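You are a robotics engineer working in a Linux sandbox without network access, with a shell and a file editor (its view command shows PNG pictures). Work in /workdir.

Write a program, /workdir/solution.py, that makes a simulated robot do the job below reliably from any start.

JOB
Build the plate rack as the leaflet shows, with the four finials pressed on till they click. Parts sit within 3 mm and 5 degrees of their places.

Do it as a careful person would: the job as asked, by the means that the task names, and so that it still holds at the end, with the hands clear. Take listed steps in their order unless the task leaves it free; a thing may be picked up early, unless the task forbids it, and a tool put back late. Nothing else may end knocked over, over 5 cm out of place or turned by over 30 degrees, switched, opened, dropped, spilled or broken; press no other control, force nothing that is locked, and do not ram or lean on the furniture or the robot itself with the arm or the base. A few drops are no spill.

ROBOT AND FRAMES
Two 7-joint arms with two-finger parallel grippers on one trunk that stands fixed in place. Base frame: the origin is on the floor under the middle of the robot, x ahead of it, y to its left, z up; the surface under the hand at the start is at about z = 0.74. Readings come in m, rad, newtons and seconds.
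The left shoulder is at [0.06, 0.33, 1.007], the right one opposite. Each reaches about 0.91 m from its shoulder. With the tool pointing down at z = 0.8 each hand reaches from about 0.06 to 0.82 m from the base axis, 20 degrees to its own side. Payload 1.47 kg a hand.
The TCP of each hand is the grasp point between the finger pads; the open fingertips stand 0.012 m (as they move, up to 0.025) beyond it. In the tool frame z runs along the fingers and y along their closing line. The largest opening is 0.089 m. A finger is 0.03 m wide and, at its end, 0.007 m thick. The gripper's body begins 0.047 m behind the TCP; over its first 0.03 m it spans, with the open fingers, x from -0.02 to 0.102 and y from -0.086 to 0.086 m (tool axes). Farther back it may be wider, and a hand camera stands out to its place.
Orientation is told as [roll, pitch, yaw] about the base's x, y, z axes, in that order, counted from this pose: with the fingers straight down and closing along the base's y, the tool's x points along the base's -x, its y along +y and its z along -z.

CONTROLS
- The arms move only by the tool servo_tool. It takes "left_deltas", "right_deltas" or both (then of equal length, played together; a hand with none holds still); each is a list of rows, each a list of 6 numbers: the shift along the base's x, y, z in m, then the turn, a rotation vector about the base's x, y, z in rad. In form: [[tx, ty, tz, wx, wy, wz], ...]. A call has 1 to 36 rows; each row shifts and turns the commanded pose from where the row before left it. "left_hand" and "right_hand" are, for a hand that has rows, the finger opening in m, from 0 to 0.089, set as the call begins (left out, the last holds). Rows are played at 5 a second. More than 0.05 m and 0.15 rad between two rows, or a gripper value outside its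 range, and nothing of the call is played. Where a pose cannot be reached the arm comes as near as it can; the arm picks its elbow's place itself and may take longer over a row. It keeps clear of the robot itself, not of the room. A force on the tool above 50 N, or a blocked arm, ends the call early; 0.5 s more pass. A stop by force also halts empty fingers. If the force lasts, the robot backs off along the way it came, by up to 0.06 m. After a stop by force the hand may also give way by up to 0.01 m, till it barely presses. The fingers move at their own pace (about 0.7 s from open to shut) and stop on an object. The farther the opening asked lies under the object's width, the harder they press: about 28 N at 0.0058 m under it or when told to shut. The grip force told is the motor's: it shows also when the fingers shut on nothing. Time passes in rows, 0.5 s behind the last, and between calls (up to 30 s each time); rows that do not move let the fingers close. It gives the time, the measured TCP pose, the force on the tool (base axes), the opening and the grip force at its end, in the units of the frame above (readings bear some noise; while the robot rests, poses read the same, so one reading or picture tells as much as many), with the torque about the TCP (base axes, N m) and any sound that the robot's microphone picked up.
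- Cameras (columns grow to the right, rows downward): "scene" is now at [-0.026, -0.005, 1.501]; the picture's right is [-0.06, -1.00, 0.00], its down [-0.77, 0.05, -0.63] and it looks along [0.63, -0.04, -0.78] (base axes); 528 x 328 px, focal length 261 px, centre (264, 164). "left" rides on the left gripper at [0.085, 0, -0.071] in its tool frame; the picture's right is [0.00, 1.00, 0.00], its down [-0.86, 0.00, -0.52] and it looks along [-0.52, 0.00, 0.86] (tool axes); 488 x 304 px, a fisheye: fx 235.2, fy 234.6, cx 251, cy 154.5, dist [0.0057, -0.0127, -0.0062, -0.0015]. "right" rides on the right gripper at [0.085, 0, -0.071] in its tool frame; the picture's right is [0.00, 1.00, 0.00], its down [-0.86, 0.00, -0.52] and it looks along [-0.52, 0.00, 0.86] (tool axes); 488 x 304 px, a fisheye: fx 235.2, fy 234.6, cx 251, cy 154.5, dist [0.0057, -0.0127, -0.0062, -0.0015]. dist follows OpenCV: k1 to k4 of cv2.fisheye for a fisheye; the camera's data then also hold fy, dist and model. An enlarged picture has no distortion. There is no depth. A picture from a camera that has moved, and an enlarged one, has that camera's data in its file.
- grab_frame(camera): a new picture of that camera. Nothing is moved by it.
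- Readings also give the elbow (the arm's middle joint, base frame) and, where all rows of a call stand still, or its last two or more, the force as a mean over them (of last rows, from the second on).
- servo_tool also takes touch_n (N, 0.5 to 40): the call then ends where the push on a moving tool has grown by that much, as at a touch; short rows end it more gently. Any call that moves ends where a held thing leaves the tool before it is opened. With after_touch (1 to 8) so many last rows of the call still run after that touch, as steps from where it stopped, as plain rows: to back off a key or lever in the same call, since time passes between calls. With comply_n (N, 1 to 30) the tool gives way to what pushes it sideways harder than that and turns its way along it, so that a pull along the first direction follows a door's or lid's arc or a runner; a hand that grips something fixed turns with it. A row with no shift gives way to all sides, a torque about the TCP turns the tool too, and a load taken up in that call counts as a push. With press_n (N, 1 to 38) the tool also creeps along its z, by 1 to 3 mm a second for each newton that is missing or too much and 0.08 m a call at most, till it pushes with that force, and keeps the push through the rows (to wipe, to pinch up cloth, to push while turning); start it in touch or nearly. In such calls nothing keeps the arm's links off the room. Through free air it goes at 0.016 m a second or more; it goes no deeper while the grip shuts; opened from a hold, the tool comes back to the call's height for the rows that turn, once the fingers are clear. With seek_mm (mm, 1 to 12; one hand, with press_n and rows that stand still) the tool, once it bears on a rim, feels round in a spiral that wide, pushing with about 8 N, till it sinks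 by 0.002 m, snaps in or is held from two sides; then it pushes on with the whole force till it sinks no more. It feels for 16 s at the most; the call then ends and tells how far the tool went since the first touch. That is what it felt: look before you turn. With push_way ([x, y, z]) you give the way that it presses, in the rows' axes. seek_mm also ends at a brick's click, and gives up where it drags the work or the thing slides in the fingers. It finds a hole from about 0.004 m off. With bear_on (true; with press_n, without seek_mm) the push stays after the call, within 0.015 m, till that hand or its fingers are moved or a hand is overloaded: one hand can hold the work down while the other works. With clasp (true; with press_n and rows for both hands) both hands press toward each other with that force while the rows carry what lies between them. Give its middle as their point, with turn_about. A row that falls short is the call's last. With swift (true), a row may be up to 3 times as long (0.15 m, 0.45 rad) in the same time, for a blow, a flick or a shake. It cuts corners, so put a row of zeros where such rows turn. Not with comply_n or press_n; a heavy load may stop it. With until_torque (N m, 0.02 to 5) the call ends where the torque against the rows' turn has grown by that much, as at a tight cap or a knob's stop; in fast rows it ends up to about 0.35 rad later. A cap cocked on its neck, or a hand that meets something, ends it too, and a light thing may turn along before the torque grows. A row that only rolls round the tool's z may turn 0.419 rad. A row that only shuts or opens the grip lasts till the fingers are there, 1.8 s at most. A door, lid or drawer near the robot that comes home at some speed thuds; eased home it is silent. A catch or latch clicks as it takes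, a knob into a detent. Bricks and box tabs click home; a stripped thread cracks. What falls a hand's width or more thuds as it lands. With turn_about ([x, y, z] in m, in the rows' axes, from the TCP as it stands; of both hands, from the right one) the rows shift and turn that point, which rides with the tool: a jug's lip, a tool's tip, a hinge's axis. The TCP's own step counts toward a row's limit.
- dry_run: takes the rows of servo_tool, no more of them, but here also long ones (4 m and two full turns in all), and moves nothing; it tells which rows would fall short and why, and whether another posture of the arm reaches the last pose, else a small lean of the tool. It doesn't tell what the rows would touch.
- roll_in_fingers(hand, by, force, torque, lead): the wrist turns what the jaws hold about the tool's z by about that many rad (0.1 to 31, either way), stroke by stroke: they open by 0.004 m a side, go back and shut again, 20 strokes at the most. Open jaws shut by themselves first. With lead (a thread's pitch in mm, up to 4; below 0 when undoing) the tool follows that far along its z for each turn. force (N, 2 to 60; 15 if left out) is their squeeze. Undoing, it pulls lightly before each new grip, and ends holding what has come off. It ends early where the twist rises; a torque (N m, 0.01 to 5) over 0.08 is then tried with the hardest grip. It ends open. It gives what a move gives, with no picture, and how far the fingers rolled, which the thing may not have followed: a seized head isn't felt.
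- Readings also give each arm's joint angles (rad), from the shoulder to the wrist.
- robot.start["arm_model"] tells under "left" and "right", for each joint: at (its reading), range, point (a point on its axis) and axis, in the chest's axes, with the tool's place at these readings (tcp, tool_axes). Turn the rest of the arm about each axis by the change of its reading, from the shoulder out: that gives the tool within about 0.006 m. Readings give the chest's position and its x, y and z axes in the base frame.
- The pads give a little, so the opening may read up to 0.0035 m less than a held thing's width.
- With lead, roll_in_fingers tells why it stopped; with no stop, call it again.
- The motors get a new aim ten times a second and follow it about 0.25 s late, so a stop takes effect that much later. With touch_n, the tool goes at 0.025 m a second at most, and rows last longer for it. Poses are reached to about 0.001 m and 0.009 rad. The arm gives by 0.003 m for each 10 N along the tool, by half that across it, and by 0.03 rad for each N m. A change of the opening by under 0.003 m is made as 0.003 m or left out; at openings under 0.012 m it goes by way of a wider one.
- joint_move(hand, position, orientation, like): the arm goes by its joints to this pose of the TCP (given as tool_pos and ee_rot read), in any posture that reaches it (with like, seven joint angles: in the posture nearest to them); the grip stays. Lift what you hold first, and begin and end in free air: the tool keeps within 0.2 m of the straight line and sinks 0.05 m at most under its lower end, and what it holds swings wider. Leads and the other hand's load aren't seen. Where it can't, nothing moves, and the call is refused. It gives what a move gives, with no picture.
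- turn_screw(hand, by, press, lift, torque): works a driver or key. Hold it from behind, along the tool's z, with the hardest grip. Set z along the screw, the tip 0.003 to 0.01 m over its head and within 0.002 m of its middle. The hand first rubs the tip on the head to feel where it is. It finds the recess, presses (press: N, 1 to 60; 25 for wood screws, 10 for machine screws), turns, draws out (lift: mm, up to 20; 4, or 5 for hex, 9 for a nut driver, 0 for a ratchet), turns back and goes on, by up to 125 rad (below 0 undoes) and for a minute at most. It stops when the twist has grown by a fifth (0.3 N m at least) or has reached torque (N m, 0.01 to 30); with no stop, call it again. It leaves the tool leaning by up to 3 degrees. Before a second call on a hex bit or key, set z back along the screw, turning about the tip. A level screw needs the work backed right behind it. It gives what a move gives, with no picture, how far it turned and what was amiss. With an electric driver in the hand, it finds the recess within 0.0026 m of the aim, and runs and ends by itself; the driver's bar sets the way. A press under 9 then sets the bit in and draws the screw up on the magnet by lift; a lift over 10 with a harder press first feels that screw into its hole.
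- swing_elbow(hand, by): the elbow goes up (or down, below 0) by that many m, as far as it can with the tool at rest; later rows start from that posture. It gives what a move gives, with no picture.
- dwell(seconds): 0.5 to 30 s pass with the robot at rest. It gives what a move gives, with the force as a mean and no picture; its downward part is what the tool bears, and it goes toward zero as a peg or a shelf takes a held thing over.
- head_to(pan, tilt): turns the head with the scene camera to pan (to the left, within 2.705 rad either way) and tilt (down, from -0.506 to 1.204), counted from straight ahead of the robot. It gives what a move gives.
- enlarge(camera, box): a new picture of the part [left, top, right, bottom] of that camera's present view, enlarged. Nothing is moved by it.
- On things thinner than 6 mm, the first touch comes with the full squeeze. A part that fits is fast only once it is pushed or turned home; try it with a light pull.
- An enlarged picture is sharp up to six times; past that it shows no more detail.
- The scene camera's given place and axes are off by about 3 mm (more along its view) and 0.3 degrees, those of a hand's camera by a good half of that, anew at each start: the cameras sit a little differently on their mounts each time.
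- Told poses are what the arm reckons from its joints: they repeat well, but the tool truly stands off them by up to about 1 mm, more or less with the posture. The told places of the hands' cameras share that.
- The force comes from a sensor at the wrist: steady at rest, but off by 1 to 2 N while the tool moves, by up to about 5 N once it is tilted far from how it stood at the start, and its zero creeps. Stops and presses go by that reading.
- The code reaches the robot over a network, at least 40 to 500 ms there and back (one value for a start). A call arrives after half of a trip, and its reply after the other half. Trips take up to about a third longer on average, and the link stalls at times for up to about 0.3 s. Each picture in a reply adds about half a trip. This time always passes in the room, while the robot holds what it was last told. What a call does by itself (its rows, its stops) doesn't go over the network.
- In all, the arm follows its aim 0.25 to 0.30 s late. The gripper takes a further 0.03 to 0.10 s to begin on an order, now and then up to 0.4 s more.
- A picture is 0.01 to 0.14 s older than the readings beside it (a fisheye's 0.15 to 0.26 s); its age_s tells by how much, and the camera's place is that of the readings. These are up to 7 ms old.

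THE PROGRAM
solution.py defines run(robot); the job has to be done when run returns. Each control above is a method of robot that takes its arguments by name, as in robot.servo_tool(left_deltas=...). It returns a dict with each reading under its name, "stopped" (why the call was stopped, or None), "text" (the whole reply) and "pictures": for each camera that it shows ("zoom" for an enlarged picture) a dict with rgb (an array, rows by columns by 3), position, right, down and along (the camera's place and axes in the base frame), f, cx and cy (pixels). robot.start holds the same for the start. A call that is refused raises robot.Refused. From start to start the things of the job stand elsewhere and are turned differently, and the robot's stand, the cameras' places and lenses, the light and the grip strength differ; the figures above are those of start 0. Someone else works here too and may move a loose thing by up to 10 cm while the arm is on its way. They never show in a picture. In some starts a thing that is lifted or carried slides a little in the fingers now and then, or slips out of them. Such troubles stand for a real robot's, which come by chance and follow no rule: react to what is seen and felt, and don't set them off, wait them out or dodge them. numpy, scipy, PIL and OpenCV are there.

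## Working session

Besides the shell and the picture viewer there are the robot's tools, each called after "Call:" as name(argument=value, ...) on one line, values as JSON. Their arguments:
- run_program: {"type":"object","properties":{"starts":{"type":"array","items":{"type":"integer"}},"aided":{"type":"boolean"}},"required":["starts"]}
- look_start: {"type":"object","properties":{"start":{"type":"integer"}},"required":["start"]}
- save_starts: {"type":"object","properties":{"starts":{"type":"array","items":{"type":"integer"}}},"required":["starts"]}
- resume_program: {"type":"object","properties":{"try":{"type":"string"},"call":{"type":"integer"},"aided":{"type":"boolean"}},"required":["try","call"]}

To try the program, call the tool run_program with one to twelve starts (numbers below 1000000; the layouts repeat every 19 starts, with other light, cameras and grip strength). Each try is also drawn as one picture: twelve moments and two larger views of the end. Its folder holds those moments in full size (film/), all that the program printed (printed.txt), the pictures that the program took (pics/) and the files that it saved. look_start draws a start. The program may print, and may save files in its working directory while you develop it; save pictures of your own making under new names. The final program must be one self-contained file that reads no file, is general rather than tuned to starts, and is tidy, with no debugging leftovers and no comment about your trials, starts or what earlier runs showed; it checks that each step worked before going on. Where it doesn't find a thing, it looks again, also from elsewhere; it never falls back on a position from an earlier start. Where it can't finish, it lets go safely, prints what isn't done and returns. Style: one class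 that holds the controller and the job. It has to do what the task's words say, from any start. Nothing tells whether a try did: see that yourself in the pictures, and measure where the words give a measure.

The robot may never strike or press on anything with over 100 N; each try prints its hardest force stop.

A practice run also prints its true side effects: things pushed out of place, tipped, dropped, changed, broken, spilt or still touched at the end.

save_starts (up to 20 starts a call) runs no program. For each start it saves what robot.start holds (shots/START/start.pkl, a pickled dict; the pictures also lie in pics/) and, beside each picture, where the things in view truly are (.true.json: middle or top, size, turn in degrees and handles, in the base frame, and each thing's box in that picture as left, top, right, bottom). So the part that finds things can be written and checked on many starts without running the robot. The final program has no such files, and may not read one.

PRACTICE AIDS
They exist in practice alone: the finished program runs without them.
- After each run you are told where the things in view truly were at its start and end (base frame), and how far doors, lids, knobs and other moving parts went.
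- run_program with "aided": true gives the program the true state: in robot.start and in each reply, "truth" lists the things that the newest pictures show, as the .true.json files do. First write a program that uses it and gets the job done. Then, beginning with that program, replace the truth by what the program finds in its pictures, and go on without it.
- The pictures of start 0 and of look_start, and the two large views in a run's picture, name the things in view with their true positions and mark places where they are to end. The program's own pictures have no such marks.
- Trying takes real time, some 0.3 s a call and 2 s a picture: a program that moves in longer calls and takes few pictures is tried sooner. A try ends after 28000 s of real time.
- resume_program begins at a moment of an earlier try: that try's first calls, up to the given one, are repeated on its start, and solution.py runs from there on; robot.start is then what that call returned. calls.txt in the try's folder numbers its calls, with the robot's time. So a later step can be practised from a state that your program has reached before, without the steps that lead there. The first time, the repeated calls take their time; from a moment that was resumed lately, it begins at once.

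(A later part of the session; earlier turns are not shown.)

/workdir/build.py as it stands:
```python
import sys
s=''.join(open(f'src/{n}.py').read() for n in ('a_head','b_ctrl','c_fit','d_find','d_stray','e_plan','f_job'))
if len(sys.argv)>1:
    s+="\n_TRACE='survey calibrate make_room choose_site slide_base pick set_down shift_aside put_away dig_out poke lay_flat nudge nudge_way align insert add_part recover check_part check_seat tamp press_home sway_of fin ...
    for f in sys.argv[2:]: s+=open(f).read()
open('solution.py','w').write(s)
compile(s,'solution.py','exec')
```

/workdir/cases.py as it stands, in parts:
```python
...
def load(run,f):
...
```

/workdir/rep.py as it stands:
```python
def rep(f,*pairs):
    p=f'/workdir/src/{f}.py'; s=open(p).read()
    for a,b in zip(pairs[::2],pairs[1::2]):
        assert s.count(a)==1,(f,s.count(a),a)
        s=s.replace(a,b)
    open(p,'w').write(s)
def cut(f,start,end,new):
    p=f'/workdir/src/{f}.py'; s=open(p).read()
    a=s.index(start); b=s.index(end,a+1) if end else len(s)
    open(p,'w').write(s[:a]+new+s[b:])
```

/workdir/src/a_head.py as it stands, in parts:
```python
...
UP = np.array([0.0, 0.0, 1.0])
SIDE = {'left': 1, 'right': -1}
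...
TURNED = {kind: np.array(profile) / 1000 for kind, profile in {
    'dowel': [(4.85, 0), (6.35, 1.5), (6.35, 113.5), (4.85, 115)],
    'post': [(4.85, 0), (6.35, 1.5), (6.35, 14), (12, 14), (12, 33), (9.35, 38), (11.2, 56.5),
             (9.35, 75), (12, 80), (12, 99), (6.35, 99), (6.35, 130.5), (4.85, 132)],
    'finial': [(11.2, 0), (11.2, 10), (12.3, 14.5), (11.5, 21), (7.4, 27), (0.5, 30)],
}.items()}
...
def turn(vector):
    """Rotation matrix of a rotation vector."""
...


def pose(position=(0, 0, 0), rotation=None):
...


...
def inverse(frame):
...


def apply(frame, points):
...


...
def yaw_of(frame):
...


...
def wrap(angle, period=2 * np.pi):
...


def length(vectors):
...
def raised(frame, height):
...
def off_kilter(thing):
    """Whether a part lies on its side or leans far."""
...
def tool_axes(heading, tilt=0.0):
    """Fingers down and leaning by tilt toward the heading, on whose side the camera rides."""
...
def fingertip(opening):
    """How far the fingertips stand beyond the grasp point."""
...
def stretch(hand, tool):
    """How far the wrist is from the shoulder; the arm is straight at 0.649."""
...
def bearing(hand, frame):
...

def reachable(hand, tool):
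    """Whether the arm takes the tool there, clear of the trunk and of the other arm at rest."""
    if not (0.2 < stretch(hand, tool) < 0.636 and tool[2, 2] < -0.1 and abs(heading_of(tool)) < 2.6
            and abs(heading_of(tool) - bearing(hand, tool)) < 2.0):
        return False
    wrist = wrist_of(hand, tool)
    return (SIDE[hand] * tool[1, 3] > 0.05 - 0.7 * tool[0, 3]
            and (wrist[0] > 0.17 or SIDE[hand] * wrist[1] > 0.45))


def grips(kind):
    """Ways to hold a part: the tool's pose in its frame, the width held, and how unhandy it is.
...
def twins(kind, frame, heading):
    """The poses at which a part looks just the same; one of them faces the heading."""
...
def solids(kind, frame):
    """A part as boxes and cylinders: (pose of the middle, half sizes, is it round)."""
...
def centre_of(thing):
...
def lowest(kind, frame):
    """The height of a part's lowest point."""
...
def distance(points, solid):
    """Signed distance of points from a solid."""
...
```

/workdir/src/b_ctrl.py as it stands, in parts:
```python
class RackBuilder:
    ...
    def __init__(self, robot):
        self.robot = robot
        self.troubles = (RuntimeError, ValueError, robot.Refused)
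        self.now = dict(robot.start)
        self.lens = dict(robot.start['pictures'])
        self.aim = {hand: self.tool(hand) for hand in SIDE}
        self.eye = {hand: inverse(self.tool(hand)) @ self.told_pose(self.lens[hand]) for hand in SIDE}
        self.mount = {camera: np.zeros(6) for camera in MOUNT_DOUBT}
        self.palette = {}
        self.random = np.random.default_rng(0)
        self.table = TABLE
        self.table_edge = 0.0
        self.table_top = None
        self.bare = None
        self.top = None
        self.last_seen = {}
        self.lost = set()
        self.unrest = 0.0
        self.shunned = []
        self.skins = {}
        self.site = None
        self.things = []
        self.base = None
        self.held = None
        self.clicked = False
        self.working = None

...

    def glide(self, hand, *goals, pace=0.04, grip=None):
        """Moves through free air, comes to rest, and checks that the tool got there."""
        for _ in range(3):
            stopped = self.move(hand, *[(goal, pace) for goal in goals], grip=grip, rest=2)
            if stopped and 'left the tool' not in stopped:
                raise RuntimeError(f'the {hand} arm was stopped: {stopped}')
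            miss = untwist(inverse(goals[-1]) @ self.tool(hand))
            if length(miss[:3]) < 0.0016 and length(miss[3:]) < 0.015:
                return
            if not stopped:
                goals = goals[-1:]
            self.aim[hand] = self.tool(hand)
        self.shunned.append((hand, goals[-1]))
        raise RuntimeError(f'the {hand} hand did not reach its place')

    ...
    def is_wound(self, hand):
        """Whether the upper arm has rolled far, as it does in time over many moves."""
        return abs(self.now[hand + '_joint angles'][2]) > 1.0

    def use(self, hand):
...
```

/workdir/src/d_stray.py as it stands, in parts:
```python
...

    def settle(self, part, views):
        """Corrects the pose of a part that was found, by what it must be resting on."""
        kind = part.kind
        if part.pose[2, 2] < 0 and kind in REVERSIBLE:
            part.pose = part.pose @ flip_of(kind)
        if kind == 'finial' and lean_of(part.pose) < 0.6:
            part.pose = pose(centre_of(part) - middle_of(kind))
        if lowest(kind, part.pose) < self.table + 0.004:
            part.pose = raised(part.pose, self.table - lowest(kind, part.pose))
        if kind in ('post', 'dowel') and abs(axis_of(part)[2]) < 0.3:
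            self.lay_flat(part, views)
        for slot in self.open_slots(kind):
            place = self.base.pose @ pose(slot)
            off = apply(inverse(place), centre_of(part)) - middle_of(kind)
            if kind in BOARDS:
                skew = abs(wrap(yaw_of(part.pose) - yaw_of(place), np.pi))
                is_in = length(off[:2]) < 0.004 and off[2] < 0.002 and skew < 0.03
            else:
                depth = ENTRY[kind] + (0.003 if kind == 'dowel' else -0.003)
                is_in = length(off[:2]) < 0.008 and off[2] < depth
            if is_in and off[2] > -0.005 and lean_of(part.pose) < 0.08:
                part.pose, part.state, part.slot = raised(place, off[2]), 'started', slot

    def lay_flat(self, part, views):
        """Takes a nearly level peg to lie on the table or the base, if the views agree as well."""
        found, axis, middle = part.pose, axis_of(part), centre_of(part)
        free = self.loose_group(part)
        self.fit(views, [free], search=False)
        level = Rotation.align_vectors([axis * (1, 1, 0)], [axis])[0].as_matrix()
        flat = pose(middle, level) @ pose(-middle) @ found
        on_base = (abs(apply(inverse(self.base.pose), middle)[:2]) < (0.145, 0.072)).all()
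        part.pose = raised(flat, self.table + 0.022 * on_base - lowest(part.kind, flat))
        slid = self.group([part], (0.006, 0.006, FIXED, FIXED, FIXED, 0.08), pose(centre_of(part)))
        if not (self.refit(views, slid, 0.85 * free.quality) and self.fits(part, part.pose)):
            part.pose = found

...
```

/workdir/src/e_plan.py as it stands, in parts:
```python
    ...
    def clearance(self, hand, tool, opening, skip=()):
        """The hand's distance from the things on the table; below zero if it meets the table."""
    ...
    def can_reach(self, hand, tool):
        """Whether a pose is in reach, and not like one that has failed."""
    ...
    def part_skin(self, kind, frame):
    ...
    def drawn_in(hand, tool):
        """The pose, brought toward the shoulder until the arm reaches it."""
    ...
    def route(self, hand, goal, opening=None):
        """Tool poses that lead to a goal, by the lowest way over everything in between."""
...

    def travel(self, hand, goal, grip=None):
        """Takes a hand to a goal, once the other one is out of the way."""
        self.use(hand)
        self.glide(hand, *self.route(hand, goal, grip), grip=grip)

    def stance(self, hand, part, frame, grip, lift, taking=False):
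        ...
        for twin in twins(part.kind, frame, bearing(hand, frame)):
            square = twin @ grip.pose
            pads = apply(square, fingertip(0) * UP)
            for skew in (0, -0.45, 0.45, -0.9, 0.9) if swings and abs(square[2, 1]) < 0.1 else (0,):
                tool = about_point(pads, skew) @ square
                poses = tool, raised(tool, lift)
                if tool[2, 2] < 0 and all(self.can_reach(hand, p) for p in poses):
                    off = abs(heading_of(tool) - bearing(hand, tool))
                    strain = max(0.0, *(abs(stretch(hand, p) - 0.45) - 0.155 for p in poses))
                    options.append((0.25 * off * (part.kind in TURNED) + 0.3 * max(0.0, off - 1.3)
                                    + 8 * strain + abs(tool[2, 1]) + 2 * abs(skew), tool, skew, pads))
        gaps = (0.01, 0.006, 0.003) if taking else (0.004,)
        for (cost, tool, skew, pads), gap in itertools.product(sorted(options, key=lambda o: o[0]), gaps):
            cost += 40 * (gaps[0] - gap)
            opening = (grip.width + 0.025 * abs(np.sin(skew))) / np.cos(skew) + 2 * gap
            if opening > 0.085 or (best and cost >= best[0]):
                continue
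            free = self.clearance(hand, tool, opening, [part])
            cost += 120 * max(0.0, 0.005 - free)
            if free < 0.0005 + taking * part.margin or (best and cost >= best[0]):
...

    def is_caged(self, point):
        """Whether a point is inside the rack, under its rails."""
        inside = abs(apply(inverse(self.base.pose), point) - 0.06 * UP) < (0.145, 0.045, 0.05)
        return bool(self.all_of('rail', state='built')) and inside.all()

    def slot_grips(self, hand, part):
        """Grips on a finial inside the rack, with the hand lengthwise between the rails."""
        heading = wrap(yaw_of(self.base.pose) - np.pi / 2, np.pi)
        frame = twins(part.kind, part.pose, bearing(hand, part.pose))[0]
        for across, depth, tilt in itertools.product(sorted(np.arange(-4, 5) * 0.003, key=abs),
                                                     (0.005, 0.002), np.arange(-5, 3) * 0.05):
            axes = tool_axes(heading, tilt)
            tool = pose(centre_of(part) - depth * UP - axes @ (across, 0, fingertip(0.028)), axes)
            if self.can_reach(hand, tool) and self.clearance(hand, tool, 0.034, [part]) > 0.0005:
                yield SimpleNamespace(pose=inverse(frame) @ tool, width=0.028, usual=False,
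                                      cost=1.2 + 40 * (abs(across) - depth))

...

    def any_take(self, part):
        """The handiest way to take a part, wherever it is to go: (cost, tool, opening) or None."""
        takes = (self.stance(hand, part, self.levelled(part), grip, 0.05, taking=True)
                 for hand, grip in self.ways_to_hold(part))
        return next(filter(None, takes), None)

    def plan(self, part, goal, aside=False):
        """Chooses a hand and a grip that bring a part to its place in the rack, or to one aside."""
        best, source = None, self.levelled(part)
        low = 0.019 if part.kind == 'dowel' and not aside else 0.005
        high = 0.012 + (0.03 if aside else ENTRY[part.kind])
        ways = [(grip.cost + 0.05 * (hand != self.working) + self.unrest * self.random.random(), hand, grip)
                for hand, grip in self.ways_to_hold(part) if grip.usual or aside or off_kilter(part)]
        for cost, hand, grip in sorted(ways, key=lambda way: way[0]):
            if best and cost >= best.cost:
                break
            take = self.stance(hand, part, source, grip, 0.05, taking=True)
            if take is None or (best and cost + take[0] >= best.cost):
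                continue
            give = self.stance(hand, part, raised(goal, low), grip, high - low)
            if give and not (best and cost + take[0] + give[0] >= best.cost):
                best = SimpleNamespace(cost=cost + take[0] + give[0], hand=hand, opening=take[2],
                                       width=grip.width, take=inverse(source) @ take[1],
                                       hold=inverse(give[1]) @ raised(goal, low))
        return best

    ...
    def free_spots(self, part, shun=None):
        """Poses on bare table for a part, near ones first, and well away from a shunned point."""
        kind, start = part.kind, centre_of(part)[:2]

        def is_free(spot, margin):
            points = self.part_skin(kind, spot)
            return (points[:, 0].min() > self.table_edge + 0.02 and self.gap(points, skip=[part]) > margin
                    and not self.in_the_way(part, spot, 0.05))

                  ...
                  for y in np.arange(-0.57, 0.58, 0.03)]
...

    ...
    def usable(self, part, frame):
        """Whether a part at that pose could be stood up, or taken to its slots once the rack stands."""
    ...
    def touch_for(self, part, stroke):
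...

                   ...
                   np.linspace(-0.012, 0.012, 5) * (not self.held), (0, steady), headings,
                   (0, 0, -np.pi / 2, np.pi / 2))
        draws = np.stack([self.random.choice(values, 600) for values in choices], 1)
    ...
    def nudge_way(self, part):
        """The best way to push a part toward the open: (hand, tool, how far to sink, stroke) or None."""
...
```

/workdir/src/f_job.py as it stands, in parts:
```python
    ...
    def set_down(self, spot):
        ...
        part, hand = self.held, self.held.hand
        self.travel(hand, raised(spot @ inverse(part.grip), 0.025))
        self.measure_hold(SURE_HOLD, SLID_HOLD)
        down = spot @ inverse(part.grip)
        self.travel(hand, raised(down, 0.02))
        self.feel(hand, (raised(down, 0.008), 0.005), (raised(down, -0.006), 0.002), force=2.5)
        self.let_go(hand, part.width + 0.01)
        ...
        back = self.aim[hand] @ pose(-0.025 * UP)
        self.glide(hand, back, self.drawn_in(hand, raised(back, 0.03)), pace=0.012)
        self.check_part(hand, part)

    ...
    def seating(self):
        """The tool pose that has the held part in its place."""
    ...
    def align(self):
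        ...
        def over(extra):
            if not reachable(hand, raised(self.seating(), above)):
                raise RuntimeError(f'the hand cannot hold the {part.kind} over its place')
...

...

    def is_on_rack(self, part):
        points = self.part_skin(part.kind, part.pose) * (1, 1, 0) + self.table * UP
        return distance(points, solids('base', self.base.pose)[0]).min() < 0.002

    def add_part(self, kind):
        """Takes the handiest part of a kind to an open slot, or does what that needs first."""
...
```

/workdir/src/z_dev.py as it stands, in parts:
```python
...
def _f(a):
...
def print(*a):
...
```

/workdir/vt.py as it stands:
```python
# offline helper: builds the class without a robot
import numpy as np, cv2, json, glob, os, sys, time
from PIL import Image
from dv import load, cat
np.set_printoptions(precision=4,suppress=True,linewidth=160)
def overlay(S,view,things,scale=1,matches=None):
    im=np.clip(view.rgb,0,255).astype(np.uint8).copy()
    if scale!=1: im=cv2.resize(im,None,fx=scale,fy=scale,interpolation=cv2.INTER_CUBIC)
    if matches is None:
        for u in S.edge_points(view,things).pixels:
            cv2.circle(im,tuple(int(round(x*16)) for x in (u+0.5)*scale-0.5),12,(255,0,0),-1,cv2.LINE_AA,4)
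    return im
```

```bash
cd /workdir; cat > ed17.py <<'E'
from rep import *
cut('e_plan','    def slot_grips(','    def any_take(','''    def ball_grips(self, part):
        """Pairs of a hand and a grip that takes a hemmed-in finial like a ball, from any side."""
        key = part.pose.tobytes()
        if key not in self.ball_holds:
            self.ball_holds[key] = [(hand, grip) for hand in SIDE
                                    for grip in itertools.islice(self.free_ball_grips(hand, part), 5)]
        return sorted(self.ball_holds[key], key=lambda way: way[1].cost)

    def free_ball_grips(self, hand, part):
        square = wrap(yaw_of(self.base.pose) - np.pi / 2, np.pi)
        frame = twins(part.kind, part.pose, bearing(hand, part.pose))[0]
        # Lengthwise between the rails the hand has little play, so those ways are tried most finely.
        leans = [(0.0, tilt) for tilt in np.arange(-9, 6) * 0.05]
        leans += itertools.product(np.arange(-6, 7) * np.pi / 12, np.arange(-3, 10) * 0.145)
        ways = itertools.product(leans, np.arange(-3, 4) * 0.004, (0.005, 0.002))
        for cost, (off, tilt), across, depth in sorted(
                (2.5 + 40 * (abs(across) - depth) + 0.3 * abs(lean[1]), lean, across, depth)
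                for lean, across, depth in ways):
            axes = tool_axes(square + off, tilt)
            tool = pose(centre_of(part) - axes @ (across, 0, fingertip(0.028) - depth), axes)
            if self.can_reach(hand, tool) and all(
                    self.clearance(hand, raised(tool, lift), 0.034, [part]) > 0.0005 for lift in (0, 0.02, 0.05)):
                yield SimpleNamespace(pose=inverse(frame) @ tool, width=0.028, usual=False, cost=cost)

    def ways_to_hold(self, part, unusual=True):
        """Pairs of a hand and a grip, the handiest first; their order loosens after failures."""
        ways = [(hand, grip) for hand in SIDE for grip in grips(part.kind) if grip.usual or unusual]
        for hand, grip in ways:
            grip.cost += 0.05 * (hand != self.working) + self.unrest * self.random.random()
        yield from sorted(ways, key=lambda way: way[1].cost)
        if unusual and part.kind == 'finial' and (off_kilter(part) or self.is_on_rack(part, 0.04)):
            yield from self.ball_grips(part)

''')
rep('e_plan','''        ways = [(grip.cost + 0.05 * (hand != self.working) + self.unrest * self.random.random(), hand, grip)
                for hand, grip in self.ways_to_hold(part) if grip.usual or aside or off_kilter(part)]
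        for cost, hand, grip in sorted(ways, key=lambda way: way[0]):
            if best and cost >= best.cost:
''','''        for hand, grip in self.ways_to_hold(part, aside or off_kilter(part)):
            cost = grip.cost
            if best and cost >= best.cost:
''',
'''        kind, start = part.kind, centre_of(part)[:2]
''','''        kind, start = part.kind, np.clip(centre_of(part)[:2], (self.table_edge + 0.12, -0.4), (1.0, 0.4))
''',
'''                    strain = max(0.0, *(abs(stretch(hand, p) - 0.45) - 0.155 for p in poses))
                    options.append((0.25 * off * (part.kind in TURNED) + 0.3 * max(0.0, off - 1.3)
                                    + 8 * strain + abs(tool[2, 1]) + 2 * abs(skew), tool, skew, pads))
''','''                    strain = max(0.0, *(abs(stretch(hand, p) - 0.45) - 0.155 for p in poses))
                    options.append((0.25 * off * (part.kind in TURNED) + 0.3 * max(0.0, off - 1.3) + 8 * strain
                                    + overbend(hand, tool) + abs(tool[2, 1]) + 2 * abs(skew), tool, skew, pads))
''',
'''(0, 0, -np.pi / 2, np.pi / 2))''','''(0, 0, 0, -np.pi / 2, np.pi / 2, np.pi))''')
rep('a_head','''def reachable(hand, tool):''','''def overbend(hand, tool):
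    """By how much the tool leans farther out than the forearm, which makes the wrist flip over."""
    outward = turn(bearing(hand, tool) * UP)[:, 0]
    return max(0.0, np.arctan2(tool[:3, 2] @ outward, -tool[2, 2]) - 0.1 - 1.9 * stretch(hand, tool))


def reachable(hand, tool):''')
rep('b_ctrl','''        self.skins = {}
''','''        self.skins = {}
        self.ball_holds = {}
''','''        """Whether the upper arm has rolled far, as it does in time over many moves."""
        return abs(self.now[hand + '_joint angles'][2]) > 1.0
''','''        """Whether the upper arm or the forearm has rolled far, as they do over many moves."""
        joints = self.now[hand + '_joint angles']
        return abs(joints[2]) > 1.0 or abs(joints[4]) > 1.7
''')
rep('f_job','''    def is_on_rack(self, part):
        points = self.part_skin(part.kind, part.pose) * (1, 1, 0) + self.table * UP
        return distance(points, solids('base', self.base.pose)[0]).min() < 0.002

''','')
rep('e_plan','''    def is_caged(self, point):''','''    def is_on_rack(self, part, margin=0.002):
        """Whether a part is over the base, or within a margin of that."""
        points = self.part_skin(part.kind, part.pose) * (1, 1, 0) + self.table * UP
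        return distance(points, solids('base', self.base.pose)[0]).min() < margin

    def is_caged(self, point):''')
rep('d_stray','''        if lowest(kind, part.pose) < self.table + 0.004:
            part.pose = raised(part.pose, self.table - lowest(kind, part.pose))
''','''        ground = self.ground_at(centre_of(part)) if kind == 'finial' else self.table
        if lowest(kind, part.pose) < ground + 0.004:
            part.pose = raised(part.pose, ground - lowest(kind, part.pose))
''','''        on_base = (abs(apply(inverse(self.base.pose), middle)[:2]) < (0.145, 0.072)).all()
        part.pose = raised(flat, self.table + 0.022 * on_base - lowest(part.kind, flat))
''','''        part.pose = raised(flat, self.ground_at(middle) - lowest(part.kind, flat))
''','''    def settle(self, part, views):''','''    def ground_at(self, point):
        """The height of the table or the base under a point."""
        return self.table + 0.022 * (abs(apply(inverse(self.base.pose), point)[:2]) < (0.145, 0.072)).all()

    def settle(self, part, views):''')
E
python3 ed17.py; grep -n -B3 -A3 "did not reach" runs/027_start124/trace.txt | cut -c1-220 | head -40
```

```text
2527-    #1355 l n7  [0.4498 -0.0846 0.8503 h-46.9 t0.2] F[-1.4  0.1 -0.1] o0.0241 j[0.7, 1.4, 1.2, 0.4, 2.0]  left hand out of reach, approached as far as the arm can: row 2 (row 2: joint 6 at its end (1 is at the shoul
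2528-    #1356 l n5  [0.4541 -0.0815 0.8598 h-46.4 t0.9] F[-1.5  0.2 -0.1] o0.0241 j[0.7, 1.4, 1.2, 0.3, 2.0]  left hand out of reach, approached as far as the arm can: row 1 (row 1: joint 6 at its end (1 is at the shoul
2529-    #1357 l n5  [0.4599 -0.0774 0.8698 h-45.4 t1.3] F[-1.1  0.  -0.1] o0.0241 j[0.6, 1.3, 1.3, 0.5, 1.9]  left hand out of reach, approached as far as the arm can: row 1 (row 1: joint 6 at its end (1 is at the shoul
2530:PRINT Trouble: the left hand did not reach its place.
2531-recover  t=2682
2532-  #1358 l n14  [0.4591 -0.0757 0.8815 h-45.3 t1.4] F[-1.2 -0.2  0.2] o0.0241 j[0.6, 1.3, 1.3, 0.4, 1.9]  left hand out of reach, approached as far as the arm can: row 2 (row 2: joint 6 at its end (1 is at the should
2533-  survey  t=2683
--
2542-      #1370 l n21  [0.5102 0.0246 0.9545 h-30.7 t0.1] F[-1.4 -0.1  0.2] o0.0241 j[0.4, 1.1, 0.8, 0.5, 2.4]  left hand out of reach, approached as far as the arm can: row 17 (row 17: joint 6 at its end (1 is at the s
2543-      #1371 l n4  [0.5106 0.0221 0.9526 h-30.7 t0.3] F[-1.7 -0.3 -0.2] o0.0241 j[0.5, 1.1, 0.8, 0.5, 2.5]  left hand out of reach, approached as far as the arm can: row 1 (row 1: joint 6 at its end (1 is at the shou
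2544-      #1372 l n4  [0.5108 0.0208 0.9517 h-31.2 t0.4] F[-1.4 -0.2  0.2] o0.0241 j[0.5, 1.1, 0.8, 0.4, 2.5]  left hand out of reach, approached as far as the arm can: row 1 (row 1: joint 6 at its end (1 is at the shou
2545:PRINT Trouble: the left hand did not reach its place.
2546-recover  t=2700
2547-  #1373 l n8  [0.5091 0.0218 0.9601 h-31.2 t0.8] F[-1.3  0.1  0.2] o0.0241 j[0.5, 1.1, 0.8, 0.5, 2.5]  left hand out of reach, approached as far as the arm can: row 2 (row 2: joint 6 at its end (1 is at the shoulder
2548-  survey  t=2701
```

```bash
cd /workdir; cat > ed18.py <<'E'
from rep import *
rep('a_head','''def reachable(hand, tool):''','''def reachable(hand, tool, longest=0.636):''','''stretch(hand, tool) < 0.636 and''','''stretch(hand, tool) < longest and''')
rep('b_ctrl','''    def glide(self, hand, *goals, pace=0.04, grip=None):''','''    def glide(self, hand, *goals, pace=0.04, grip=None, slack=1.0):''',
'''            if length(miss[:3]) < 0.0016 and length(miss[3:]) < 0.015:''','''            if length(miss[:3]) < 0.0016 * slack and length(miss[3:]) < 0.015 * slack:''')
rep('e_plan','''    def travel(self, hand, goal, grip=None):''','''    def travel(self, hand, goal, grip=None, slack=1.0):''',
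'''self.glide(hand, *self.route(hand, goal, grip), grip=grip)''','''self.glide(hand, *self.route(hand, goal, grip), grip=grip, slack=slack)''')
rep('f_job','''raised(spot @ inverse(part.grip), 0.025))''','''raised(spot @ inverse(part.grip), 0.025), slack=3)''',
'''        self.travel(hand, raised(down, 0.02))
''','''        self.travel(hand, raised(down, 0.02), slack=3)
''','''self.drawn_in(hand, raised(back, 0.03)), pace=0.012)''','''self.drawn_in(hand, raised(back, 0.03)), pace=0.012, slack=5)''',
'''raised(self.seating(), above)):''','''raised(self.seating(), above), 0.641):''')
E
python3 ed18.py; python3 build.py dev; sed -n '1212,1300p' runs/027_start127/trace.txt | cut -c1-200
```

```text
    #783 r n13 T4.0 [0.6355 0.0312 0.8872 h93.1 t0.9] F[0.3 0.5 2.3] o0.0279 j[0.4, 0.9, 0.3, 1.0, -0.2]  
    TRUTH strip [0.633 0.091 0.867] y93 t0 [0.863, 0.871]
    #784 r n1  [0.6353 0.0311 0.8861 h93.0 t0.9] F[0.1 0.4 0.3] o0.0367 j[0.4, 0.9, 0.3, 1.0, -0.2]  
    #785 r n5  [0.6351 0.0316 0.9111 h93.1 t0.9] F[0.4 0.3 0. ] o0.0367 j[0.4, 0.8, 0.3, 1.0, -0.2]  
    check_seat strip@[0.6324 0.0919 0.8621 y93.1 l0.0] t=1029
      fit ov111 base q0.93 n1185 d[-0.2 -0.6 -0.   0.  -0.   0.9]
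      fit ov112 strip q0.96 n215 d[-0.1 -0.1 -1.  -0.1  0.1  0. ]
add_part strip t=1029
  shift_aside strip@[0.5469 -0.3328 0.7487 y167.5 l43.1] t=1029
    pick strip@[0.5469 -0.3328 0.7487 y167.5 l43.1] [0.5449 -0.3900 0.7391 y0.0 l0.0] plan(right c=0.09 o=0.048 w=0.028 take=[0.0600 0.0000 0.0232 h180.0 t0.0]) t=1029
      #788 r n22  [0.4862 -0.3232 0.8117 h-12.3 t0.1] F[0.3 0.3 0.3] o0.048 j[0.1, 0.1, -0.1, 2.4, 0.0]  
      #789 r n3  [0.4877 -0.3220 0.8133 h-12.3 t0.2] F[0.2 0.4 0.3] o0.048 j[0.1, 0.1, -0.1, 2.4, 0.0]  
      check_part right strip@[0.5469 -0.3328 0.7487 y167.5 l43.1] t=1036
        fit ov113 strip q0.93 n204 d[-0.6  1.3  1.   3.6  2.   5.7]
      #792 r n1  [0.4879 -0.3241 0.8038 h-12.3 t0.7] F[0.4 0.4 0.2] o0.048 j[0.1, 0.1, -0.1, 2.4, 0.0]  
      WORD stopped in row 11 (right hand): the force on the tool changed by as much as was asked; the commanded pose now lies on the row's line, as far along as 
      #793 r n11 T3.5 [0.4882 -0.3235 0.7635 h-12.3 t0.7] F[0.  0.5 0.8] o0.048 j[0.1, 0.2, -0.1, 2.4, 0.0] STOP 11 (righttouch 
      #794 r n1  [0.4881 -0.3234 0.7647 h-12.3 t0.7] F[0.1 0.3 0.3] o0.048 j[0.1, 0.2, -0.1, 2.4, 0.0]  
      #795 r n1  [0.4883 -0.3233 0.7654 h-12.3 t0.7] F[0.4 0.8 1.5] o0.0079 j[0.1, 0.2, -0.1, 2.4, 0.0]  
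      #796 r n1  [0.4882 -0.3235 0.7652 h-12.3 t0.7] F[0.3 0.6 0.3] o0.0473 j[0.1, 0.2, -0.1, 2.4, 0.0]  
PRINT Trouble: the fingers did not close on a strip.
recover  t=1044
  #797 r n23  [0.4886 -0.3238 1.0088 h-12.3 t0.7] F[0.2 0.3 0.3] o0.0473 j[0.1, -0.2, -0.1, 2.1, -0.0]  
  survey  t=1049
    #798 r n11  [0.2490 -0.5594 1.0494 h-28.7 t-0.3] F[0.2 0.5 0.2] o0.0473 j[-0.3, -0.7, -0.4, 2.3, -0.3]  
    fit  base q0.93 n2119 d[ 0.1 -0.7 -0.   0.  -0.  -0.1]
    fit  holder q0.99 n230 d[-0.8  1.1 -0.   0.  -0.   1.9]
    fit  batten q0.94 n437 d[-0.5  0.7  0.  -0.   0.   0.1]
    fit  finial q0.90 n31 d[ 0.1  0.1 -0.   0.  -0.  -0. ]
    fit  finial q0.74 n62 d[ 0.2  0.9 -0.   0.  -0.   0. ]
    fit  finial q1.00 n30 d[ 0.1 -0.1  0.  -0.   0.  -0. ]
    fit  finial q0.85 n40 d[-0.6  0.5 -0.  -0.  -0.  -0. ]
    things base@[0.5838 0.0892 0.7391 y93.2 l0.0] holder@[0.5581 0.4011 0.7391 y-90.1 l0.0] finial@[0.4014 0.3765 0.7391 y-0.0 l0.0] finial@[0.4259 0.1799 0.7391 y0.0 l0.0] finial@[0.4786 0.0119 0.739
add_part strip t=1052
  hunt strip t=1052
    scout [ 0.5471 -0.3345  0.7591] 0.2000 t=1052
      #807 l n26  [0.5200 -0.2934 1.0306 h-53.6 t34.2] F[-2.2 -0.5 -0.3] o0.0889 j[0.4, 0.8, 0.9, 1.1, -0.8]  
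      #809 l n25  [0.2507 0.5606 1.0488 h28.5 t0.0] F[-0.3  0.1 -0.5] o0.0889 j[-0.6, -0.6, -0.2, 2.4, -0.1]  
      #810 r n15  [0.6326 -0.3348 1.0236 h-0.7 t5.4] F[0.1 0.2 0.5] o0.0884 j[0.1, 0.3, -0.1, 1.6, 0.0]  
      fit ov114 base q0.90 n109 d[ 0.2  0.6 -0.   0.  -0.  -2.8]
      =(ns,ns,ns)
    find_stray (ns,ns,ns) strip [ 0.5471 -0.3345  0.7591] 0.2500 0.5500 t=1070
      fit ov115 strip q0.89 n426 d[  -3.1    3.6    0.6 -117.7    2.2    6.7]
      fit ov116 strip q0.89 n427 d[ -3.    2.8   2.6 481.7   0.4   6.3]
      fit ov117 strip q0.79 n425 d[  -2.9    2.8   -2.9 -612.9    3.3    2.6]
      fit ov118 strip q0.53 n396 d[ -0.2   8.9  -0.7 -62.8   0.7  -3.3]
      fit ov119 strip q0.77 n386 d[  -0.     6.2   -0.6 -101.5   -4.2    6. ]
      fit ov120 strip q0.82 n427 d[ -2.9   2.7   0.4 438.8  -8.3  11.3]
      fit ov121 strip q0.79 n386 d[  -0.4    5.4   -4.1 -684.7   -1.5    8.6]
      fit ov122 strip q0.52 n403 d[  -1.3   -9.8   -3.8 -113.8  -10.6    4.5]
      =strip@[0.5467 -0.3408 0.7515 y167.5 l90.2]
    scout [ 0.5476 -0.3369  0.7515] 0.1700 t=1070
      #812 r n14  [0.2493 -0.5607 1.0501 h-28.5 t-0.1] F[0.1 0.4 0.5] o0.0884 j[-0.3, -0.7, -0.4, 2.3, -0.3]  
      #814 l n27  [0.5194 -0.2966 1.0223 h-54.1 t34.5] F[-2.5 -0.5 -0.4] o0.0889 j[0.4, 0.9, 0.9, 1.1, -0.9]  
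      #816 l n26  [0.2505 0.5607 1.0517 h28.6 t0.2] F[ 0.   0.1 -0.5] o0.0889 j[-0.6, -0.6, -0.2, 2.3, -0.1]  
      #817 r n15  [0.6338 -0.3399 1.0164 h-1.0 t6.0] F[-0.1  0.1  0.3] o0.0884 j[0.1, 0.2, -0.1, 1.6, 0.0]  
      fit ov123 base q0.00 n0 d[-0.  0.  0. -0.  0.  0.]
      =(ns,ns,ns)
    find_stray (ns,ns,ns) strip [ 0.5476 -0.3369  0.7515] 0.1700 0.6500 t=1093
      fit ov124 strip q0.90 n428 d[-4.8 -4.3 -0.9 -5.4 -1.1 31.4]
      fit ov125 strip q0.89 n428 d[ -4.8  -3.2  -3.2 594.  -10.6  30.3]
      fit ov126 strip q0.61 n425 d[  -4.5   -2.1    3.6 -355.2   11.4   25.2]
      fit ov127 strip q0.40 n440 d[ -4.9   8.6   0.1 237.5  22.3  -3.7]
      =strip@[0.5487 -0.3331 0.7521 y167.5 l89.9]
    settle strip@[0.5487 -0.3331 0.7521 y167.5 l89.9] (ns,ns,ns) t=1093
    =True
  shift_aside strip@[0.5487 -0.3331 0.7535 y167.5 l89.9] t=1093
    pick strip@[0.5487 -0.3331 0.7535 y167.5 l89.9] [0.5449 -0.3869 0.7501 y0.0 l51.6] plan(right c=1.71 o=0.028 w=0.008 take=[0.0600 -0.0249 0.0040 y180.0 l90.0]) t=1093
      #819 r n9  [0.4885 -0.3237 0.8280 h-12.3 t0.1] F[0.2 0.4 0.4] o0.0275 j[0.1, 0.1, -0.1, 2.4, 0.0]  
      check_part right strip@[0.5487 -0.3331 0.7535 y167.5 l89.9] t=1098
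        fit ov128 strip q0.92 n195 d[-0.2 -0.4  1.  33.2  0.1  5.9]
      #822 r n1  [0.4886 -0.3248 0.8183 h-12.3 t0.5] F[0.2 0.5 0.3] o0.0275 j[0.1, 0.1, -0.1, 2.4, 0.0]  
      #823 r n11 T3.5 [0.4881 -0.3248 0.7778 h-12.3 t0.6] F[0.2 0.4 0.4] o0.0275 j[0.1, 0.2, -0.1, 2.4, 0.0]  
      #824 r n1  [0.4882 -0.3248 0.7780 h-12.3 t0.6] F[0.3 0.4 0.4] o0.0079 j[0.1, 0.2, -0.1, 2.4, 0.0]  
      #825 r n5  [0.4888 -0.3249 0.8134 h-12.3 t0.6] F[ 0.1  0.5 -0.2] o0.0079 j[0.1, 0.1, -0.1, 2.4, 0.0]  
    set_down [0.5449 -0.3869 0.7501 y0.0 l51.6] t=1105
      #826 r n9  [0.4841 -0.3744 0.7961 h-0.0 t0.2] F[0.  1.2 0. ] o0.0079 j[0.4, 0.3, -0.2, 2.3, -0.8]  
      fit ov129 base q0.93 n981 d[-1.2 -0.4  0.   0.  -0.   2.7] | strip q0.84 n128 d[ -0.7   0.    2.5   1.  -20.3   2.3]
      #829 r n3  [0.4836 -0.3725 0.7926 h0.5 t0.9] F[0.3 1.  0.2] o0.0079 j[0.4, 0.3, -0.2, 2.3, -0.9]  
      WORD stopped in row 10 (right hand): the force on the tool changed by as much as was asked; the commanded pose now lies on the row's line, as far along as 
      #830 r n11 T2.5 [0.4838 -0.3723 0.7721 h0.6 t0.8] F[0.3 1.4 1.1] o0.0079 j[0.4, 0.3, -0.3, 2.3, -0.9] STOP 10 (righttouch 
      #831 r n1  [0.4838 -0.3723 0.7720 h0.6 t0.8] F[0.1 1.1 0.3] o0.018 j[0.4, 0.3, -0.3, 2.3, -0.9]  
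      #832 r n8  [0.4829 -0.3573 0.8212 h0.7 t0.7] F[0.2 1.2 0.5] o0.018 j[0.4, 0.2, -0.2, 2.3, -0.8]  
      check_part right strip@[0.5449 -0.3900 0.7391 y0.0 l0.0] t=1116
        fit ov130 strip q0.98 n121 d[-0.7  6.4 -1.1 -0.2 -3.6  9.3]
    =True
add_part strip t=1116
  pick strip@[0.5442 -0.3836 0.7380 y0.5 l0.2] [0.5338 0.0855 0.8621 y93.2 l0.0] plan(right c=0.00 o=0.048 w=0.028 take=[-0.0300 0.0000 0.0232 h-0.0 t-0.0]) t=1116
    #835 r n8  [0.5138 -0.3837 0.8130 h0.7 t0.3] F[0.  0.5 0.1] o0.048 j[0.1, 0.2, -0.2, 2.3, 0.1]  
```

```bash
cd /workdir; cat > ball2.py <<'E'
from cases import *
for run,f,i in pickle.load(open('/workdir/data/wedged.pkl','rb')):
    S=load(run,f); p=S.things[i]
    p.pose=L.raised(p.pose,S.ground_at(L.centre_of(p))-L.lowest('finial',p.pose))
    loc=L.apply(L.inverse(S.base.pose),L.centre_of(p)); t=time.time()
    take=S.any_take(p); plan=None; n=0
    if take:
        for spot in S.free_spots(p):
            plan=S.plan(p,spot,aside=True); n+=1
            if plan and S.usable(p,spot): break
            plan=None
    s=''
    if plan:
        tool=p.pose@plan.take
        try: S.route(plan.hand,L.raised(tool,.05),plan.opening); s='route ok'
        except RuntimeError: s='NO ROUTE'
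        S.aim[plan.hand]=L.raised(tool,.035); was=p.pose; p.pose=S.aim[plan.hand]@plan.hold; p.hand,p.width,p.grip=plan.hand,plan.width,plan.hold; S.held=p
        try: S.route(plan.hand,L.raised(spot@L.inverse(plan.hold),.025),.028); s+=' out ok'
        except RuntimeError: s+=' NO WAY OUT'
        s+=f' {L._f(tool)} -> {L._f(spot)} c{plan.cost:.1f}'
    else: s='nudge '+L._f(S.nudge_way(p))
    print(run[-3:],f[-7:-4],loc.round(3),take is not None,n,round(time.time()-t,1),s,flush=True)
E
time python3 ball2.py
```

```text
123 007 [-0.143 -0.108  0.013] True 33 5.8 route ok out ok [0.6750 -0.0408 0.7715 h-44.1 t-16.6] -> [0.5775 -0.1200 0.7519 y0.0 l90.0] c3.6
123 098 [-0.067  0.108  0.013] True 29 5.8 route ok out ok [0.4420 0.0351 0.7692 h1.0 t33.2] -> [0.4125 0.0150 0.7519 y-90.0 l90.0] c3.1
123 978 [-0.133  0.084  0.012] True 33 8.0 route ok out ok [0.4646 -0.0345 0.7693 h15.9 t41.5] -> [0.4125 -0.0450 0.7519 y90.0 l90.0] c3.0
124 122 [-0.006  0.051  0.034] False 0 44.4 nudge (left,[0.4718 0.0800 0.8017 h13.3 t43.0],0.0000,[ 0.0299 -0.0025  0.    ])
124 209 [-0.125  0.13   0.012] True 31 7.7 route ok out ok [0.4590 -0.0550 0.7730 h-31.8 t8.3] -> [0.4553 -0.0450 0.7530 y-90.0 l90.0] c2.4
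124 267 [-0.091 -0.032  0.034] False 0 14.8 nudge None
125 020 [ 0.136 -0.087  0.012] True 36 6.5 route ok out ok [0.6402 0.2632 0.7705 h17.8 t-24.9] -> [0.4574 0.3194 0.7522 y45.0 l90.0] c2.9
125 020 [-0.074  0.01   0.035] False 0 41.8 nudge None
125 116 [ 0.061 -0.089  0.012] True 36 7.2 route ok out ok [0.6441 0.1865 0.7712 h2.8 t-20.1] -> [0.4574 0.3194 0.7522 y45.0 l90.0] c3.2
125 170 [ 0.063 -0.1    0.012] True 36 5.2 route ok out ok [0.6531 0.1890 0.7716 h2.7 t-16.6] -> [0.4574 0.3194 0.7522 y45.0 l90.0] c2.6
126 052 [-0.117  0.102  0.012] True 34 9.5 route ok out ok [0.4793 -0.2149 0.7677 h-7.4 t41.5] -> [0.4360 -0.1950 0.7525 y-90.0 l90.0] c3.3
126 084 [0.102 0.028 0.034] False 0 55.2 nudge (right,[0.4697 0.0496 0.7983 h112.6 t-60.2],0.0000,[ 0.0273 -0.0125  0.    ])
126 198 [-0.1    0.043  0.034] False 0 31.0 nudge (left,[0.5058 -0.1984 0.7960 h22.5 t68.8],0.0000,[0.0246 0.0171 0.    ])
127 020 [ 0.073 -0.001  0.037] True 1 7.7 route ok out ok [0.5888 0.1622 0.8008 h3.1 t8.3] -> [0.4249 0.1800 0.7391 y0.0 l0.0] c3.6
128 372 [0.081 0.001 0.037] True 1 5.4 route ok out ok [0.6343 0.0548 0.8010 h-11.2 t5.7] -> [0.5001 0.0900 0.7401 y0.0 l0.0] c3.6
128 503 [-0.098 -0.053  0.034] False 0 21.5 nudge None
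129 115 [ 0.034 -0.034  0.034] False 0 26.8 nudge None
129 827 [-0.068  0.021  0.037] True 1 9.8 route ok out ok [0.5905 0.0547 0.7989 h1.3 t-5.7] -> [0.4528 0.0000 0.7400 y0.0 l0.0] c3.6
real	5m15.769s
user	5m10.011s
sys	0m0.681s
```

```bash
cd /workdir; (python3 mock2.py 0 1 2 3 4 5 6 7 8 9 > l1.txt 2>&1 & python3 mock2.py 10 12 13 14 15 16 17 18 > l2.txt 2>&1; wait); cut -c1-200 l1.txt l2.txt | tail -60
```

```text
0 25 [0, 0, 0, 0, 0] cpu 15 route 6 max 1.0 399 2488 pl0.1 pl0.0 pl0.0 pl0.0 rr0.3 rr0.2 dl0.1 dl0.0 dl0.0 dl0.0 dl0.0 dl0.0 dl0.0 dl0.0 sr0.3 s*r0.0 sr0.0 fr0.0 fr0.9 fr1.0 fl1.2
1 25 [0, 0, 0, 0, 0] cpu 8 route 3 max 0.2 422 2652 f*l0.1 f*l0.0 f*l0.2 pl0.1 pl0.0 pl0.0 pl0.1 rr0.1 rr0.1 dl0.1 dl0.0 dl0.0 dl0.0 dl0.0 dl0.0 dl0.0 dl0.0 sr0.1 sr0.0 fr0.0 fl0.1 fl0.3 fr0.5
2 25 [0, 0, 0, 0, 0] cpu 11 route 3 max 0.3 389 2376 pl0.0 pl0.0 pl0.0 pl0.0 rr0.1 rl0.1 dr0.1 dr0.0 dr0.0 dl0.1 dl0.0 dl0.0 dl0.0 dl0.0 sr0.1 sr0.0 fr0.0 fr0.0 fr0.6 fr0.6
3 25 [0, 0, 0, 0, 0] cpu 14 route 3 max 0.3 390 2459 pl0.0 pl0.0 pl0.0 pl0.0 rr0.1 rr0.0 dr0.0 dr0.0 dr0.0 dl0.1 dl0.0 dl0.0 dl0.0 dl0.0 sr0.1 sr0.0 fl0.2 fl0.5 fr0.8 fl0.9
4 25 [0, 0, 0, 0, 0] cpu 9 route 4 max 0.3 421 2644 f*l0.1 f*l0.0 pl0.1 pl0.0 pl0.0 pl0.0 rr0.5 rr0.1 dl0.1 dl0.0 dl0.0 dl0.0 dl0.0 dl0.0 dl0.0 dl0.0 sr0.5 s*r0.0 sr0.0 fr0.0 fr0.3 fl0.8 fr0.9
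5 25 [0, 0, 0, 0, 0] cpu 15 route 4 max 0.3 410 2594 f*r0.1 f*r0.0 pl0.1 pl0.0 pl0.0 pl0.0 rr0.2 rr0.1 dl0.1 dl0.0 dl0.0 dl0.0 dl0.0 dl0.0 dl0.0 dl0.0 sr0.1 sr0.0 fr0.0 fl0.4 fl0.8 fr0.9
6 25 [0, 0, 0, 0, 0] cpu 13 route 5 max 0.8 412 2638 f*r0.1 f*l0.1 pl0.1 pl0.0 pl0.0 pl0.0 rl0.1 rr0.1 dl0.1 dl0.0 dl0.0 dl0.0 dl0.0 dl0.0 dl0.0 dl0.0 sr0.2 sr0.0 fl0.1 fl0.1 fr0.5 fr0.9
7 25 [0, 0, 0, 0, 0] cpu 11 route 4 max 1.0 388 2378 pl0.1 pl0.0 pl0.0 pl0.0 rl0.1 rr0.1 dl0.1 dl0.0 dl0.0 dl0.0 dl0.0 dl0.0 dl0.0 dl0.0 sr0.5 sr0.0 fr0.0 fr0.0 fr0.2 fr0.9
8 25 [0, 0, 0, 0, 0] cpu 6 route 3 max 0.3 381 2286 pl0.1 pl0.0 pl0.0 pl0.0 rr0.3 rr0.0 dr0.0 dr0.0 dl0.1 dl0.0 dl0.0 dl0.0 dl0.0 dl0.0 sr0.3 sr0.0 fr0.0 fr0.0 fl0.1 fl0.1
9 25 [0, 0, 0, 0, 0] cpu 7 route 4 max 0.3 421 2639 f*l0.1 f*l0.0 f*l0.0 pl0.1 pl0.0 pl0.0 pl0.0 rr0.2 rr0.3 dl0.1 dl0.0 dl0.0 dl0.0 dl0.0 dl0.0 dl0.0 dl0.0 sr0.2 sr0.0 fr0.0 fr0.0 fl0.1 fl0.9
10 25 [0, 0, 0, 0, 0] cpu 8 route 4 max 0.3 420 2636 f*l0.1 f*l0.0 f*l0.0 pl0.1 pl0.0 pl0.0 pl0.1 rr0.2 rr0.2 dl0.1 dl0.0 dl0.0 dl0.0 dl0.0 dl0.0 dl0.0 dl0.0 sr0.2 sr0.0 fl0.1 fl0.1 fl0.2 fl0.3
12 25 [0, 0, 0, 0, 0] cpu 10 route 4 max 0.2 410 2610 f*l0.1 f*l0.0 pl0.1 pl0.0 pl0.0 pl0.0 rr0.1 rr0.2 dr0.0 dr0.0 dl0.1 dl0.0 dl0.0 dl0.0 dl0.0 dl0.0 sr0.1 sr0.1 fl0.1 fr0.1 fr0.4 fl0.5
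13 25 [0, 0, 0, 0, 0] cpu 8 route 4 max 0.3 422 2630 f*l0.1 f*l0.0 pl0.1 pl0.0 pl0.0 pl0.0 rl0.0 rr0.1 dl0.1 dl0.0 dl0.0 dl0.0 dl0.0 dl0.0 dl0.0 dl0.0 sr0.2 s*r0.1 sr0.0 fl0.2 fl0.3 fr0.5 fl0.6
14 25 [0, 0, 0, 0, 0] cpu 10 route 4 max 0.9 409 2535 f*r0.1 pl0.0 pl0.0 pl0.0 pl0.0 rr0.1 rr0.2 dr0.0 dl0.1 dl0.0 dl0.0 dl0.0 dl0.0 dl0.0 dl0.0 sr0.1 s*r0.1 sr0.0 fr0.0 fr0.0 fl0.1 fl1.1
15 25 [0, 0, 0, 0, 0] cpu 8 route 3 max 0.2 428 2624 f*l0.5 f*l0.4 f*l0.0 f*r0.1 pl0.1 pl0.0 pl0.0 pl0.2 rl0.0 rl0.0 dl0.0 dl0.0 dl0.0 dl0.0 dl0.0 dl0.0 dl0.1 dl0.2 sr0.2 sr0.0 fr0.1 fr0.1 fl0.7 fl0.6
16 25 [0, 0, 0, 0, 0] cpu 10 route 4 max 0.4 411 2649 r*l0.1 f*l1.2 pl0.1 pl0.0 pl0.0 pl0.0 rl0.0 rr0.1 dl0.1 dl0.0 dl0.0 dl0.0 dl0.0 dl0.0 dl0.0 dl0.0 sr0.3 sr0.0 fl0.1 fl0.4 fl0.5 fr0.8
17 25 [0, 0, 0, 0, 0] cpu 5 route 3 max 0.2 400 2458 f*l0.1 pl0.1 pl0.0 pl0.0 pl0.0 rr0.1 rr0.1 dr0.0 dl0.1 dl0.0 dl0.0 dl0.0 dl0.0 dl0.0 dl0.0 sr0.1 sr0.0 fr0.0 fr0.0 fl0.2 fl0.4
18 25 [0, 0, 0, 0, 0] cpu 8 route 4 max 0.3 451 2783 f*l0.1 f*l0.0 f*l0.1 f*l0.0 pl0.1 pl0.0 pl0.0 pl0.2 rr0.3 r*r0.1 rr0.0 dl0.1 dl0.0 dl0.0 dl0.0 dl0.0 dl0.0 dl0.0 dl0.1 sr0.2 s*r0.0 sr0.0 fr0.1 fr0
```

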